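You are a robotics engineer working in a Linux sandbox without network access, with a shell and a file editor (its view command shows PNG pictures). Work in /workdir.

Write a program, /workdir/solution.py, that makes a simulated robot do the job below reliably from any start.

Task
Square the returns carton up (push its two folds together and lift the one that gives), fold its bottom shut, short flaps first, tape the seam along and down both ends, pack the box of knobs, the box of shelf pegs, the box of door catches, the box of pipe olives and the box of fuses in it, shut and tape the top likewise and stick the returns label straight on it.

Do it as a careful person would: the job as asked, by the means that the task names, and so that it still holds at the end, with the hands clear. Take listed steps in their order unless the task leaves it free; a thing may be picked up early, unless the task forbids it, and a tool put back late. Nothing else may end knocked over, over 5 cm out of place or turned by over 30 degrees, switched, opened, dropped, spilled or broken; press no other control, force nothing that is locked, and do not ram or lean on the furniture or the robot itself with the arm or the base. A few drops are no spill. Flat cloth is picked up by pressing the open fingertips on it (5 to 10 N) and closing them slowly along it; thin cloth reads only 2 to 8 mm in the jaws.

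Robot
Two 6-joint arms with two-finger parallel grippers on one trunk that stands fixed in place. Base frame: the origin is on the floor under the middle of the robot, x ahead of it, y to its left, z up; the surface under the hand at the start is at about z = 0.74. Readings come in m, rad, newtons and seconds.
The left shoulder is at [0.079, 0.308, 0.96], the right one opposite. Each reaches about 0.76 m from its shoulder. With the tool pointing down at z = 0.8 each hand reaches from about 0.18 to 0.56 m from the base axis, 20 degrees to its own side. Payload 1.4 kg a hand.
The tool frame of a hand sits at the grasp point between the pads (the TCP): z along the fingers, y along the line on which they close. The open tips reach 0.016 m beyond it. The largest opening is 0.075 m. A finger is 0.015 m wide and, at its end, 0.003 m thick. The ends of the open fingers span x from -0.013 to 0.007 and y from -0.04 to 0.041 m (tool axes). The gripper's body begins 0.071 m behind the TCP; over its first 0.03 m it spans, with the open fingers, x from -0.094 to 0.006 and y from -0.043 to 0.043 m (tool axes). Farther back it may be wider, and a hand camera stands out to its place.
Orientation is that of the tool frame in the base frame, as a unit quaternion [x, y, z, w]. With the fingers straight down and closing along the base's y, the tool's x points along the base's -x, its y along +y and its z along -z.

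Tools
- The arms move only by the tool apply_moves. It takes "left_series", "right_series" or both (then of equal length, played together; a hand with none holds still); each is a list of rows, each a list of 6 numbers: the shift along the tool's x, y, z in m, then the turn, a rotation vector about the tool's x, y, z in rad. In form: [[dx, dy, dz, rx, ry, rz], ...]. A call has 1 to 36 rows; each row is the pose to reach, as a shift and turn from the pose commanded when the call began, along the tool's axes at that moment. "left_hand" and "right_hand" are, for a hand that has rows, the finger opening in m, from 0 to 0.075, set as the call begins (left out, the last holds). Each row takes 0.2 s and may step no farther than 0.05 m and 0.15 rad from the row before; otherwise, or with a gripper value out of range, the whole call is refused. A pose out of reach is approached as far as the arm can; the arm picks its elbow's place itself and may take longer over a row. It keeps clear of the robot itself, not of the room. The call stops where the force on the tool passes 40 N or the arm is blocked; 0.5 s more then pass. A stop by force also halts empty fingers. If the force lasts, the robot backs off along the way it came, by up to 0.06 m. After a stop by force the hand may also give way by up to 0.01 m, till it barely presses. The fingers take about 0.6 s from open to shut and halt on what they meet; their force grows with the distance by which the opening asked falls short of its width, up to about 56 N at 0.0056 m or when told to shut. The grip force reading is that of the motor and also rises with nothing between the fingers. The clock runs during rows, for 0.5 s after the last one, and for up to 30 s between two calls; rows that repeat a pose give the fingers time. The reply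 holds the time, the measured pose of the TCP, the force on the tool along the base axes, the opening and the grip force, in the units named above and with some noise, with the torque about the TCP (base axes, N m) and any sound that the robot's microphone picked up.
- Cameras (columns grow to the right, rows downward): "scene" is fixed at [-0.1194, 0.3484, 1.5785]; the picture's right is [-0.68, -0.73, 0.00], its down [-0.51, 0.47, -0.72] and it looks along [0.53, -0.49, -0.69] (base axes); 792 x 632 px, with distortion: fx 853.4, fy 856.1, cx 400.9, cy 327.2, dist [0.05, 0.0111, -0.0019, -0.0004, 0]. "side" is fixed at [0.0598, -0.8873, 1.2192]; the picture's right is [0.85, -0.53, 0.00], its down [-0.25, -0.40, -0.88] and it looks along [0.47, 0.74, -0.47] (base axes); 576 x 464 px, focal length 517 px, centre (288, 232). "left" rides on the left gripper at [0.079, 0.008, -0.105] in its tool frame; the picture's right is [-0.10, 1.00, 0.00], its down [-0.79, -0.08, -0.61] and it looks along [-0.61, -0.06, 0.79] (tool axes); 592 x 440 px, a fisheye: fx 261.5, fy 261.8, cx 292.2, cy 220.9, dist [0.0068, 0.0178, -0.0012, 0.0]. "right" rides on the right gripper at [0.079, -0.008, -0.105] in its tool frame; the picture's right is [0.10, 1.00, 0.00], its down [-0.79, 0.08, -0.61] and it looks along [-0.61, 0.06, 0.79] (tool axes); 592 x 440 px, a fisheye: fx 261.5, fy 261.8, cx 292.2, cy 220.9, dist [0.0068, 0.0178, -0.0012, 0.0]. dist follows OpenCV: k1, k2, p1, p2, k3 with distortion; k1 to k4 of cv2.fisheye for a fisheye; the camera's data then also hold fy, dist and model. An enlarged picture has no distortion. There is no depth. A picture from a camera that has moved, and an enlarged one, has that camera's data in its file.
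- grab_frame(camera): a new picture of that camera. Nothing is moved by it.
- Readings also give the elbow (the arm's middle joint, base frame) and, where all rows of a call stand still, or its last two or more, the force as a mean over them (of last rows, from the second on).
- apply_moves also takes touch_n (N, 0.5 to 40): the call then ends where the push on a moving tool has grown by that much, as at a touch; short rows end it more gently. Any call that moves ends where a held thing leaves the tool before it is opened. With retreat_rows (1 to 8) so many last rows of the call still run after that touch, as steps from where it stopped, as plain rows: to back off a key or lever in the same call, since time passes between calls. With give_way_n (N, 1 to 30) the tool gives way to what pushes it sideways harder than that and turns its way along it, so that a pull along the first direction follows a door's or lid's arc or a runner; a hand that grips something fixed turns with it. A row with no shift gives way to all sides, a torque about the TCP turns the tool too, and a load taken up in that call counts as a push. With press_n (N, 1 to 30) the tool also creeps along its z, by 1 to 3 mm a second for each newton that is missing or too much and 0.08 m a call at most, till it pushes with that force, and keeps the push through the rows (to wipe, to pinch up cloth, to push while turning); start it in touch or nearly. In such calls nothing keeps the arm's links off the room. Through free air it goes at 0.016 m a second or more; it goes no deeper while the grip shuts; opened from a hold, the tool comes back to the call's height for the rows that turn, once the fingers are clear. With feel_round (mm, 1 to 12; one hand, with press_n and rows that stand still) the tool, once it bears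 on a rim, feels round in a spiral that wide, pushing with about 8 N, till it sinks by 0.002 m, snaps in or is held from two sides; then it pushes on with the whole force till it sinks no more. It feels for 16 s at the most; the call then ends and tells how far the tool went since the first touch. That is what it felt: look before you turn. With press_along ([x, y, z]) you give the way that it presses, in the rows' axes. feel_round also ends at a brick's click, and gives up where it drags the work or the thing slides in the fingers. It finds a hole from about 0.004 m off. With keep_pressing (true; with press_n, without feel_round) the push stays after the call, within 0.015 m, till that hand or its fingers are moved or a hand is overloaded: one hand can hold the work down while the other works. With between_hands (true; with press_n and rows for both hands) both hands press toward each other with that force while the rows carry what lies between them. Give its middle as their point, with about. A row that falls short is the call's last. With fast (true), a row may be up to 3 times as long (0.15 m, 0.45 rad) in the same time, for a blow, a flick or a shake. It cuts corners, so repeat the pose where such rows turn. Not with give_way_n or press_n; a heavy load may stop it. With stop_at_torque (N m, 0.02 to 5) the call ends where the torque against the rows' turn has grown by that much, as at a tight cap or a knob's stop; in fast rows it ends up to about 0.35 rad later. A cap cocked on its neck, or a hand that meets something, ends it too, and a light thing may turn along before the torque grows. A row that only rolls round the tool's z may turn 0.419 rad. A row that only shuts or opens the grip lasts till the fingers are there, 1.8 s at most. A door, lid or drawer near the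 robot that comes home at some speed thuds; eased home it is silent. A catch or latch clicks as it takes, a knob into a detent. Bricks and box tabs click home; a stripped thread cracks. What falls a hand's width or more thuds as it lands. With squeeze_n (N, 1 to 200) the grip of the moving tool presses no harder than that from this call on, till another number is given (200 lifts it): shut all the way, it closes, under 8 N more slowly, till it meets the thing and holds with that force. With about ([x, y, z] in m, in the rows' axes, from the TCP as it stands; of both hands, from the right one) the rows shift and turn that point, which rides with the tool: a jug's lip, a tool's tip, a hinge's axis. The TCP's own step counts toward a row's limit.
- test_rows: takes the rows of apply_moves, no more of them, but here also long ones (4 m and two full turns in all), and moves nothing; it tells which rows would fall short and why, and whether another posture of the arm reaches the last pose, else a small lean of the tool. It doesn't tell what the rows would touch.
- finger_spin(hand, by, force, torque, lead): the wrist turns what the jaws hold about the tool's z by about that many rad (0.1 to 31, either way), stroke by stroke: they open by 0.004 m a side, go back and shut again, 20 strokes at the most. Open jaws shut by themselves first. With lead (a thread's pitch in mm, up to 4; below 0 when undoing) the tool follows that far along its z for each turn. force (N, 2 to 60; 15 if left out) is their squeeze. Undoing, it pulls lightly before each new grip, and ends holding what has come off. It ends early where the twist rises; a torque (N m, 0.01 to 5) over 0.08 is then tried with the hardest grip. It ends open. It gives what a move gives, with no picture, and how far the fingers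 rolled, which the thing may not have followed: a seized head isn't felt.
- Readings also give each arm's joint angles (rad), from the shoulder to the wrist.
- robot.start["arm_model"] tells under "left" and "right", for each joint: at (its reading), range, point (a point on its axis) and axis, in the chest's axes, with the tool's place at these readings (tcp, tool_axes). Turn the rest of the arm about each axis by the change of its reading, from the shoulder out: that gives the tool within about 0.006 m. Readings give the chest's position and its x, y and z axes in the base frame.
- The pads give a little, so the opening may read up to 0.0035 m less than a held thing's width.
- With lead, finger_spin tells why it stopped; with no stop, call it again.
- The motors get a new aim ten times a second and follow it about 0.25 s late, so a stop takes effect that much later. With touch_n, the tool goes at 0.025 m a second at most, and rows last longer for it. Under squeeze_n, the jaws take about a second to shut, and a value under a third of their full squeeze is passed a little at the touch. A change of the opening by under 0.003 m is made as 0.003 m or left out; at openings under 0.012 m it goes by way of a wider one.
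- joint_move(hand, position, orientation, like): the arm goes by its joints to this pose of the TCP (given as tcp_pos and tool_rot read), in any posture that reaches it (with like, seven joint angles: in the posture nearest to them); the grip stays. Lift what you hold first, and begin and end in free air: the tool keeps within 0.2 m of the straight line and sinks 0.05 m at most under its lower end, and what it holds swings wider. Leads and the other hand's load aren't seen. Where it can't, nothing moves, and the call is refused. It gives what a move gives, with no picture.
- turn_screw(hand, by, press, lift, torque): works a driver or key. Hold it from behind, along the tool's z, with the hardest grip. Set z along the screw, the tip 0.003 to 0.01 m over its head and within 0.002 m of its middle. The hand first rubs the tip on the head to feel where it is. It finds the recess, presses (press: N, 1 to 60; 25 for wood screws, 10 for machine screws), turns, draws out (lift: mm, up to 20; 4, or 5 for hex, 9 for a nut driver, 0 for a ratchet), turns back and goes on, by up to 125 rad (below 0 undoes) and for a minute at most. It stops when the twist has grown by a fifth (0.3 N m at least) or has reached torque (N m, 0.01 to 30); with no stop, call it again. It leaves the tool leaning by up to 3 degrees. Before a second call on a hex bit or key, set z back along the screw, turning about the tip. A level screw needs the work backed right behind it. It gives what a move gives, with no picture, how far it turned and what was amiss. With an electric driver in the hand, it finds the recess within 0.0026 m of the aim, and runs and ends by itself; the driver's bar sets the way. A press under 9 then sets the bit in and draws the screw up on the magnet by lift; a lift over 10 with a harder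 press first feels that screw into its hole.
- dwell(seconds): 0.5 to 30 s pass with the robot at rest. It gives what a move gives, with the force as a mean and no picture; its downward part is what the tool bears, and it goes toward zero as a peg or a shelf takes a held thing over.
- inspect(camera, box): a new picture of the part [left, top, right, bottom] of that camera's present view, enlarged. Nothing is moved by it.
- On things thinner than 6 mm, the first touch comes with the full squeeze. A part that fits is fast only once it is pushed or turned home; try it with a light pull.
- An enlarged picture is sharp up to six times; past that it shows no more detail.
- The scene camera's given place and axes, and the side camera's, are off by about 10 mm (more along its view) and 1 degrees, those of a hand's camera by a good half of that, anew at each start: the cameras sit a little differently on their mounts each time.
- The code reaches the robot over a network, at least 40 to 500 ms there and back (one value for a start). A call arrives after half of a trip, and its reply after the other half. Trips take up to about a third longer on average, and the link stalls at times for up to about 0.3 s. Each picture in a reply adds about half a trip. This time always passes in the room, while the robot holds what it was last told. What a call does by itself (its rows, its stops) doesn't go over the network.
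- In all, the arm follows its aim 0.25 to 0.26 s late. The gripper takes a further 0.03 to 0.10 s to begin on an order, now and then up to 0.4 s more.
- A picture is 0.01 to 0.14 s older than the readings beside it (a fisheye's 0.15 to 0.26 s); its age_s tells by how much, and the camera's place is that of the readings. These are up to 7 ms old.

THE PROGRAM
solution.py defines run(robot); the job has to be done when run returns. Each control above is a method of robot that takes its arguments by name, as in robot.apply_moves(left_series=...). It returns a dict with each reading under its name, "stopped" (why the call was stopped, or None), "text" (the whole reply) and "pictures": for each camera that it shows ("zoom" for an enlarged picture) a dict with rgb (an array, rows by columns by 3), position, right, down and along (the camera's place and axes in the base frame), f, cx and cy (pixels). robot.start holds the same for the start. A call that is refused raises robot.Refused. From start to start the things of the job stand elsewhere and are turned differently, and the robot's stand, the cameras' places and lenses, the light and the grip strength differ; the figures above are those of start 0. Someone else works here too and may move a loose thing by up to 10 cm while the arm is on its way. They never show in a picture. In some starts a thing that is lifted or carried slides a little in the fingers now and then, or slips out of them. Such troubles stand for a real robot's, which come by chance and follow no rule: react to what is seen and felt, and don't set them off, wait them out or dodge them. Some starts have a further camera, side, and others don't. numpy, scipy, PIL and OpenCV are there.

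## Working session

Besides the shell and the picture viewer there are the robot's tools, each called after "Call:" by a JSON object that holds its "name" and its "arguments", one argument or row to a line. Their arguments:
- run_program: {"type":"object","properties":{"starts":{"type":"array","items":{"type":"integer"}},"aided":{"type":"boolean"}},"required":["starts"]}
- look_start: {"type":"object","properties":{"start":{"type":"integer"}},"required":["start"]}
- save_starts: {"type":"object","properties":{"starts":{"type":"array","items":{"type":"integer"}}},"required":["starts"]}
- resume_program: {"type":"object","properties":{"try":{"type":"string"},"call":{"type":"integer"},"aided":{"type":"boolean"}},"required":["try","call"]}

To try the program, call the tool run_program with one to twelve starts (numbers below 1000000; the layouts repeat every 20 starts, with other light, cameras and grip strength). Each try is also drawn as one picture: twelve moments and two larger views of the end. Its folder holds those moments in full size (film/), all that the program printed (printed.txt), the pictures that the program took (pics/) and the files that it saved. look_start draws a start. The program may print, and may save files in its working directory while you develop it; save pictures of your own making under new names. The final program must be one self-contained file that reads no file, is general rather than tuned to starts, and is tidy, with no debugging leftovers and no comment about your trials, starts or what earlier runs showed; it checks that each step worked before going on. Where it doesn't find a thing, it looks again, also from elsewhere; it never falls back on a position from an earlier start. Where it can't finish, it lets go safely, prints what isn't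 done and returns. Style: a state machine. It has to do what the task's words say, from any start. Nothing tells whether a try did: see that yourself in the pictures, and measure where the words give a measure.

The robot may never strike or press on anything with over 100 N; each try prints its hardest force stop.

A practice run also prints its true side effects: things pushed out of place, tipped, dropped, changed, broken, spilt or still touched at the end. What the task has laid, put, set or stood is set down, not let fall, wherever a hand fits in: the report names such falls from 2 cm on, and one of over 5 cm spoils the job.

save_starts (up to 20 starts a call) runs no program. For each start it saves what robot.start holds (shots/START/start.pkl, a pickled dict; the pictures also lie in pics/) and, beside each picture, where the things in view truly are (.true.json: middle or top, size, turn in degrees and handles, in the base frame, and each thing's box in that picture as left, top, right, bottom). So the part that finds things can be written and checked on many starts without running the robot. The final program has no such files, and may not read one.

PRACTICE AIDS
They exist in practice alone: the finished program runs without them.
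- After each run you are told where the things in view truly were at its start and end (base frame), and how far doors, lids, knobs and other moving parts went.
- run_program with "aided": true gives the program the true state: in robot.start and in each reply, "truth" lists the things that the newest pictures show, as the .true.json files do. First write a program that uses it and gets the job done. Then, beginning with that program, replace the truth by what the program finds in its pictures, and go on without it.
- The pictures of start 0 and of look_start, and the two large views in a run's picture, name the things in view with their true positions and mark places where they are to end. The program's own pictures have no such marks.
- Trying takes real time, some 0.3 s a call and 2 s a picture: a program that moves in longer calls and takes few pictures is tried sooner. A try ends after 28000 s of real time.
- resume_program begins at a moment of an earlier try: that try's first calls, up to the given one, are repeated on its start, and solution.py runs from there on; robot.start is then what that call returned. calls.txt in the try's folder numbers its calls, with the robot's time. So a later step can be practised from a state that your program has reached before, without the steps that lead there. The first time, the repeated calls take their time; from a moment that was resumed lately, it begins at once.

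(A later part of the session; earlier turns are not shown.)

```bash
cd /workdir; for s in 472 455 457 459 534; do echo "== $s"; grep -n "TROUBLE\|  bend\|=== BOTTOM_LONG\|=== BOTTOM_TAPE" runs/095_start$s/trace.txt | cut -c1-120; done; for s in 600 603 605 608 610 632 636; do echo "== $s"; grep "####\|!!!\|turn gun\|gun to\|  tow\|see find" runs/095_start$s/trace.txt | cut -c1-150 | awk '{k=$0; if (k!=p) print; p=k}' | head -34; done
```

```text
== 472
174:  bend 0 right 45.0 0.0193
185:  bend 2 right 45.0 0.0203
219:=== BOTTOM_LONG call 238 t=352.4 real 530
222:  bend 1 left 70.0 0.013
233:  bend 3 left 70.0 0.0136
260:=== BOTTOM_TAPE call 281 t=420.5 real 615
== 455
126:  bend 0 right 45.0 0.0179
137:  bend 2 right 45.0 0.0194
198:=== BOTTOM_LONG call 223 t=235.9 real 462
201:  bend 1 left 70.0 0.013
212:  bend 3 left 70.0 0.0136
239:=== BOTTOM_TAPE call 272 t=289.8 real 560
== 457
133:  bend 0 right 45.0 0.0171
144:  bend 2 right 45.0 0.0183
180:=== BOTTOM_LONG call 208 t=286.4 real 468
183:  bend 1 left 70.0 0.013
195:  bend 3 left 70.0 0.0135
221:=== BOTTOM_TAPE call 257 t=353.4 real 565
== 459
135:  bend 0 right 45.0 0.0166
146:  bend 2 right 45.0 0.0199
209:=== BOTTOM_LONG call 237 t=294.7 real 512
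212:  bend 1 left 70.0 0.0147
223:  bend 3 left 70.0 0.0133
249:=== BOTTOM_TAPE call 286 t=356.4 real 607
== 534
80:!!! TROUBLE CLEAR the fuses isn't where it was thought to be
167:  bend 0 right 45.0 0.013
179:  bend 2 right 45.0 0.0203
221:=== BOTTOM_LONG call 255 t=290.3 real 507
224:  bend 1 left 70.0 0.0148
235:  bend 3 left 70.0 0.0135
261:=== BOTTOM_TAPE call 304 t=344.3 real 591
== 600
#### to upturned
  gun to [ 0.625 -0.656  0.769] 18.0 0.037 0.034 [-0.195] [34.] [-1] [0.]
  turn gun to [ 0.502 -0.829  0.769] -87.0 [0.] [-70.] 0.042
!!! TROUBLE stopped in row 6 (right hand): the held thing left the tool 
  see find tape gun [83] sc+si+ri share 0.83 m 0.83 n 86 0.83 p [ 0.484 -0.682  0.769] yaw 14.7 TRUE [0.483, -0.678, 0.769] 15.0 0
  turn gun to [ 0.502 -0.829  0.769] -87.0 [0.] [-70.] 0.043
!!! TROUBLE the right hand has missed the tape gun 
  turn gun to [ 0.534 -0.829  0.769] -87.0 [0.] [-70.] 0.028
  see find tape gun [107] sc+si+ri share 0.88 m 0.88 n 103 0.88 p [ 0.495 -0.701  0.768] yaw 25.6 TRUE [0.492, -0.698, 0.769] 25.0 0
#### find
  see find tape gun: nothing
  see find tape gun [159] sc+si+ri share 0.68 m 0.80 n 84 0.68 p [ 0.589 -0.686  0.769] yaw -75.2 TRUE [0.566, -0.69, 0.769] -73.0 180
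#### back True
  turn gun to [ 0.657 -0.656  0.769] 18.0 [12.] [70.] 0.05
#### to upturned
  turn gun to [ 0.471 -0.86   0.769] -87.0 [12.] [-65.] 0.017
#### find
  see find tape gun [214] sc+si+ri share 0.74 m 0.86 n 89 0.74 p [ 0.514 -0.703  0.768] yaw -86.0 TRUE [0.49, -0.705, 0.767] -85.0 176
#### back True
  turn gun to [ 0.657 -0.656  0.769] 18.0 [12.] [65.] 0.056
#### stow
  gun to [ 0.651 -0.694  0.769] 3.0 -0.0 0.021 [-0.195] [22.] [-1] [-12.]
== 603
#### to upturned
  turn gun to [ 0.405 -0.801  0.769] -106.0 [0.] [-70.] 0.04
  see find tape gun [69] sc+si+ri share 0.79 m 0.91 n 161 0.76/0.82 p [ 0.524 -0.681  0.768] yaw -84.1 TRUE [0.498, -0.68, 0.767] -83.0 176
#### find
  see find tape gun [74] sc+si+ri share 0.77 m 0.89 n 101 0.77 p [ 0.524 -0.675  0.768] yaw -83.6 TRUE [0.498, -0.68, 0.767] -83.0 176
#### back True
  turn gun to [ 0.634 -0.658  0.769] 14.0 [12.] [70.] 0.051
#### to upturned
  turn gun to [ 0.471 -0.818  0.769] -91.0 [12.] [-65.] 0.038
!!! TROUBLE the right hand has missed the tape gun 
  turn gun to [ 0.471 -0.818  0.769] -91.0 [12.] [-65.] 0.016
  see find tape gun [146] sc+si+ri share 0.76 m 0.88 n 98 0.76 p [ 0.597 -0.664  0.767] yaw -67.9 TRUE [0.573, -0.67, 0.767] -67.0 176
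#### find
  see find tape gun [151] sc+si+ri share 0.79 m 0.91 n 107 0.79 p [ 0.601 -0.657  0.768] yaw -67.3 TRUE [0.575, -0.669, 0.767] -67.0 175
#### back True
  gun to [ 0.503 -0.787  0.769] -91.0 0.05 0.018 [-0.195] [34.] [-1] [0.]
  turn gun to [ 0.634 -0.658  0.769] 14.0 [0.] [70.] 0.062
#### stow
== 605
#### to upturned
  turn gun to [ 0.313 -0.565  0.769] 175.0 [0.] [-70.] 0.032
!!! TROUBLE stopped in row 6 (right hand): the held thing left the tool 
  see find tape gun [63] sc+si+ri share 0.85 m 0.85 n 151 0.96/0.75 p [ 0.453 -0.655  0.767] yaw 25.0 TRUE [0.452, -0.649, 0.769] 25.0 0
  turn gun to [ 0.39  -0.77   0.769] -110.0 [0.] [-65.] 0.035
  see find tape gun [73] sc+si+ri share 0.93 m 0.88 n 89 0.93 p [ 0.462 -0.669  0.767] yaw 33.9 TRUE [0.462, -0.664, 0.769] 34.0 0
!!! TROUBLE stopped in row 13 (right hand): the arm was blocked 
  see find tape gun [102] sc+si+ri share 0.74 m 0.74 n 92 0.74 p [ 0.491 -0.727  0.767] yaw 5.5 TRUE [0.493, -0.72, 0.769] 6.0 0
  turn gun to [ 0.454 -0.82   0.769] -95.0 [0.] [-70.] 0.042
!!! TROUBLE the right hand has missed the tape gun 
  turn gun to [ 0.454 -0.82   0.769] -95.0 [0.] [-70.] 0.026
  see find tape gun [126] sc+si+ri share 0.81 m 0.81 n 98 0.81 p [ 0.5   -0.747  0.766] yaw 17.5 TRUE [0.5, -0.742, 0.769] 18.0 0
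!!! TROUBLE the right hand has missed the tape gun 
  turn gun to [ 0.313 -0.565  0.769] 175.0 [0.] [-70.] 0.009
  see find tape gun [148] sc+si+ri share 0.80 m 0.80 n 91 0.80 p [ 0.51  -0.77   0.766] yaw 29.5 TRUE [0.511, -0.766, 0.769] 30.0 0
!!! TROUBLE the right hand has missed the tape gun 
#### find
  see find tape gun [165] sc+si+ri share 0.76 m 0.76 n 84 0.76 p [ 0.524 -0.789  0.768] yaw 37.3 TRUE [0.525, -0.79, 0.769] 38.0 0
#### back False
#### to upturned
  turn gun to [ 0.313 -0.565  0.769] 175.0 [0.] [-70.] -0.022
  see find tape gun [175] sc+si+ri share 0.94 m 0.94 n 90 0.94 p [ 0.526 -0.791  0.766] yaw 38.1 TRUE [0.525, -0.79, 0.769] 38.0 0
!!! TROUBLE stopped in row 12 (right hand): the arm was blocked 
!!! in recovery ease_off stopped in row 1 (right hand): the arm was blocked
!!! in recovery set_down stopped in row 6 (right hand): the arm was blocked
  turn gun to [ 0.313 -0.565  0.769] 175.0 [0.] [-70.] -0.021
  see find tape gun: nothing
  see find tape gun [231] sc+si+ri share 0.65 m 0.65 n 106 0.78/0.51 p [ 0.526 -0.785  0.767] yaw 9.0 TRUE [0.526, -0.781, 0.769] 9.0 0
!!! TROUBLE the tape gun can't be found 
  see find tape gun [241] sc+si+ri share 0.93 m 0.93 n 73 0.93 p [ 0.525 -0.786  0.767] yaw 8.9 TRUE [0.526, -0.781, 0.769] 9.0 0
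  turn gun to [ 0.454 -0.82   0.769] -95.0 [0.] [-70.] -0.016
  see find tape gun [251] sc+si+ri share 0.86 m 0.86 n 94 0.86 p [ 0.524 -0.786  0.766] yaw 8.7 TRUE [0.526, -0.781, 0.769] 9.0 0
!!! TROUBLE stopped in row 12 (right hand): the arm was blocked 
!!! in recovery ease_off stopped in row 1 (right hand): the arm was blocked
== 608
#### to upturned
  gun to [ 0.51  -0.721  0.769] -87.0 0.038 0.024 [-0.195] [22.] [-1] [0.]
  turn gun to [ 0.69  -0.541  0.769] 33.0 [0.] [65.] 0.052
!!! TROUBLE the right hand has missed the tape gun 
  turn gun to [ 0.69  -0.541  0.769] 33.0 [0.] [65.] 0.035
#### find
  see find tape gun [102] sc+si+ri share 0.72 m 0.84 n 90 0.72 p [ 0.556 -0.591  0.769] yaw 31.3 TRUE [0.567, -0.618, 0.769] 30.0 180
#### back True
  turn gun to [ 0.51  -0.721  0.769] -87.0 [0.] [-65.] 0.047
#### to upturned
  gun to [ 0.474 -0.737  0.769] -102.0 0.028 0.028 [-0.195] [0.] [1] [12.]
  turn gun to [ 0.69  -0.541  0.769] 33.0 [0.] [70.] 0.034
#### find
  see find tape gun [168] sc+si+ri share 0.76 m 0.88 n 94 0.76 p [ 0.556 -0.584  0.769] yaw 32.4 TRUE [0.568, -0.613, 0.767] 33.0 176
#### back True
  turn gun to [ 0.51  -0.721  0.769] -87.0 [0.] [-65.] 0.05
  see find tape gun [198] sc+si+ri share 0.79 m 0.79 n 107 0.79 p [ 0.525 -0.607  0.768] yaw -82.4 TRUE [0.53, -0.602, 0.769] -83.0 0
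#### stow
  gun to [ 0.675 -0.653  0.769] -12.0 -0.0 0.024 [-0.195] [22.] [-1] [0.]
== 610
#### to upturned
  gun to [ 0.626 -0.599  0.769] 25.0 0.033 0.024 [-0.195] [22.] [-1] [0.]
  turn gun to [ 0.423 -0.817  0.769] -95.0 [0.] [-70.] 0.039
!!! TROUBLE the right hand has missed the tape gun 
  turn gun to [ 0.423 -0.817  0.769] -95.0 [0.] [-70.] 0.021
  see find tape gun [105] sc+si+ri share 0.72 m 0.84 n 89 0.72 p [ 0.509 -0.682  0.768] yaw -74.2 TRUE [0.485, -0.69, 0.767] -73.0 176
#### find
  see find tape gun [110] sc+si+ri share 0.81 m 0.93 n 111 0.81 p [ 0.509 -0.679  0.767] yaw -73.5 TRUE [0.485, -0.69, 0.767] -73.0 176
#### back True
  gun to [ 0.455 -0.817  0.769] -95.0 0.051 0.019 [-0.195] [34.] [-1] [0.]
  turn gun to [ 0.626 -0.599  0.769] 25.0 [0.] [70.] 0.055
#### to upturned
  turn gun to [ 0.423 -0.817  0.769] -95.0 [0.] [-70.] 0.017
!!! TROUBLE the right hand has missed the tape gun 
  turn gun to [ 0.423 -0.817  0.769] -95.0 [0.] [-70.] -0.001
  see find tape gun [203] sc+si+ri share 0.74 m 0.86 n 88 0.74 p [ 0.51  -0.681  0.768] yaw -73.7 TRUE [0.487, -0.689, 0.767] -73.0 176
#### find
  see find tape gun [208] sc+si+ri share 0.82 m 0.94 n 110 0.82 p [ 0.51  -0.679  0.767] yaw -73.1 TRUE [0.487, -0.689, 0.767] -73.0 176
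#### back True
  gun to [ 0.455 -0.817  0.769] -95.0 0.053 0.019 [-0.195] [34.] [-1] [0.]
  turn gun to [ 0.594 -0.7    0.769] 10.0 [0.] [70.] 0.057
  see find tape gun [258] sc+si+ri share 0.95 m 0.95 n 106 0.95 p [ 0.461 -0.667  0.768] yaw 18.0 TRUE [0.461, -0.666, 0.769] 18.0 0
#### stow
  gun to [ 0.594 -0.638  0.769] 10.0 -0.0 0.026 [-0.195] [34.] [-1] [0.]
== 632
#### to upturned
  turn gun to [ 0.505 -0.885  0.769] -101.0 [0.] [-70.] 0.042
  see find tape gun [49] sc+ri share 0.90 m 0.90 n 105 0.90 p [ 0.574 -0.754  0.766] yaw 19.3 TRUE [0.576, -0.752, 0.769] 19.0 0
!!! TROUBLE stopped in row 13 (right hand): the arm was blocked 
  see find tape gun [78] sc+ri share 0.78 m 0.78 n 94 0.78 p [ 0.59  -0.799  0.766] yaw -7.2 TRUE [0.594, -0.796, 0.769] -8.0 0
  turn gun to [ 0.541 -0.899  0.769] -86.0 [12.] [-70.] 0.04
  see find tape gun [86] sc+ri share 0.81 m 0.81 n 113 0.90/0.72 p [ 0.59  -0.798  0.768] yaw -7.6 TRUE [0.594, -0.796, 0.769] -8.0 0
!!! TROUBLE stopped in row 12 (right hand): the arm was blocked 
!!! in recovery set_down stopped in row 2 (right hand): the arm was blocked
  turn gun to [ 0.541 -0.899  0.769] -86.0 [12.] [-70.] 0.037
  see find tape gun: nothing
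!!! TROUBLE the tape gun can't be found 
  see find tape gun: nothing
!!! in recovery set_down the tape gun can't be found
  turn gun to [ 0.505 -0.885  0.769] -101.0 [0.] [-70.] 0.05
  see find tape gun: nothing
!!! TROUBLE the tape gun can't be found 
  turn gun to [ 0.474 -0.885  0.769] -101.0 [0.] [-70.] 0.05
  see find tape gun: nothing
!!! TROUBLE the tape gun can't be found 
#### find
  see find tape gun: nothing
!!! find the tape gun can't be found
#### back False
#### to upturned
  turn gun to [ 0.505 -0.885  0.769] -101.0 [0.] [-70.] 0.042
  see find tape gun: nothing
!!! TROUBLE the tape gun can't be found 
  turn gun to [ 0.505 -0.885  0.769] -101.0 [0.] [-70.] 0.044
  see find tape gun: nothing
!!! TROUBLE the tape gun can't be found 
  turn gun to [ 0.474 -0.885  0.769] -101.0 [0.] [-70.] 0.047
  see find tape gun: nothing
!!! TROUBLE the tape gun can't be found 
== 636
#### to upturned
  gun to [ 0.618 -0.632  0.769] 18.0 0.033 0.024 [-0.195] [22.] [-1] [0.]
  turn gun to [ 0.398 -0.823  0.769] -102.0 [0.] [-70.] 0.038
  see find tape gun [68] sc+ri share 0.94 m 0.94 n 101 0.94 p [ 0.483 -0.641  0.768] yaw 22.0 TRUE [0.48, -0.638, 0.769] 22.0 0
!!! TROUBLE the right hand has missed the tape gun 
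  turn gun to [ 0.398 -0.823  0.769] -102.0 [0.] [-65.] 0.02
  see find tape gun [86] sc+ri share 0.87 m 0.87 n 89 0.87 p [ 0.493 -0.665  0.768] yaw 34.7 TRUE [0.489, -0.662, 0.769] 34.0 0
#### find
  see find tape gun [109] sc+ri share 0.81 m 0.93 n 101 0.81 p [ 0.514 -0.702  0.766] yaw -113.2 TRUE [0.492, -0.69, 0.767] -113.0 176
#### back True
  turn gun to [ 0.618 -0.632  0.769] 18.0 [0.] [70.] 0.055
  see find tape gun [135] sc+ri share 0.93 m 0.93 n 105 0.93 p [ 0.473 -0.633  0.768] yaw 22.5 TRUE [0.47, -0.63, 0.769] 22.0 0
#### to upturned
  turn gun to [ 0.398 -0.823  0.769] -102.0 [0.] [-70.] 0.018
  see find tape gun [143] sc+ri share 0.93 m 0.93 n 104 0.93 p [ 0.484 -0.639  0.768] yaw 26.3 TRUE [0.48, -0.636, 0.769] 26.0 0
!!! TROUBLE the right hand has missed the tape gun 
  turn gun to [ 0.398 -0.823  0.769] -102.0 [0.] [-65.] -0.0
  see find tape gun [162] sc+ri share 0.87 m 0.87 n 87 0.87 p [ 0.496 -0.662  0.769] yaw 39.1 TRUE [0.492, -0.66, 0.769] 39.0 0
  see find tape gun [186] sc+ri share 0.74 m 0.86 n 91 0.74 p [ 0.519 -0.701  0.768] yaw -90.7 TRUE [0.492, -0.696, 0.767] -90.0 176
#### find
  see find tape gun [190] sc+ri share 0.73 m 0.85 n 99 0.73 p [ 0.52  -0.694  0.767] yaw -90.7 TRUE [0.492, -0.696, 0.767] -90.0 176
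#### back True
  turn gun to [ 0.618 -0.632  0.769] 18.0 [0.] [70.] 0.055
  see find tape gun [217] sc+ri share 0.89 m 0.89 n 100 0.89 p [ 0.491 -0.654  0.768] yaw 13.3 TRUE [0.488, -0.65, 0.769] 13.0 0
#### stow
  gun to [ 0.582 -0.67   0.769] 3.0 -0.0 0.034 [-0.195] [34.] [-1] [0.]
```

```bash
cd /workdir; ls; ls bak | tail -20; wc -l src/*
```

```text
__pycache__
allmock.sh
bak
devlib.py
ed.py
exp
final.py
go.sh
last.sh
lib.py
m.py
mk.sh
mock.py
old
pics
py
runs
rv.py
see.sh
shots
smoke.py
solution.py
src
st.sh
start0
svall.sh
tmp
tools_montage.py
tr.sh
tv.sh
src_065
src_066
src_068
src_073
src_075
src_077
src_081
src_088
src_089
src_092
src_093
src_094
src_095
src_1500
src_1600
src_1730
src_1850
src_2000
src_2100
src_2240
   316 src/a_geom.py
   115 src/b_room.py
   320 src/c_motion.py
   314 src/d_things.py
   260 src/e_sight.py
   210 src/f_eyes.py
   350 src/g_bench.py
   128 src/h_survey.py
   288 src/i_boxes.py
   617 src/j_carton.py
   466 src/k_tape.py
   129 src/l_label.py
   150 src/m_job.py
    84 src/z_dev.py
  3747 total
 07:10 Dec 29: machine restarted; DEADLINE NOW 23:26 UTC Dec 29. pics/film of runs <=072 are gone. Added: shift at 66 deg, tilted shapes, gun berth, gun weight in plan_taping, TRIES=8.
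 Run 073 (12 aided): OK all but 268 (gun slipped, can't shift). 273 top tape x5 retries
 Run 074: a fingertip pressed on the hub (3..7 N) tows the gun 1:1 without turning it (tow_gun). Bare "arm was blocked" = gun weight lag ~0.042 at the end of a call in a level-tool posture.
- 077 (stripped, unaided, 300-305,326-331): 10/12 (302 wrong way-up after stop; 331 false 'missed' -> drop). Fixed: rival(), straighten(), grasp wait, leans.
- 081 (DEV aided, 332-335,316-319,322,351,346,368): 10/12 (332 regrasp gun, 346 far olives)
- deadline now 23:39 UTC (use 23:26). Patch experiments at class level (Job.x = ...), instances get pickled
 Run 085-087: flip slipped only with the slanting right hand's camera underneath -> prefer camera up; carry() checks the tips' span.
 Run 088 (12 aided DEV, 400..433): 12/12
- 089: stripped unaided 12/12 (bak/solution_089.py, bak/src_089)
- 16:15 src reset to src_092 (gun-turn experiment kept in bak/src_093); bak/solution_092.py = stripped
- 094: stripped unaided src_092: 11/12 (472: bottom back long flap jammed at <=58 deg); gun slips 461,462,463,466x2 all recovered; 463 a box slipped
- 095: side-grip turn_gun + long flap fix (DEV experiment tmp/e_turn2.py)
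```

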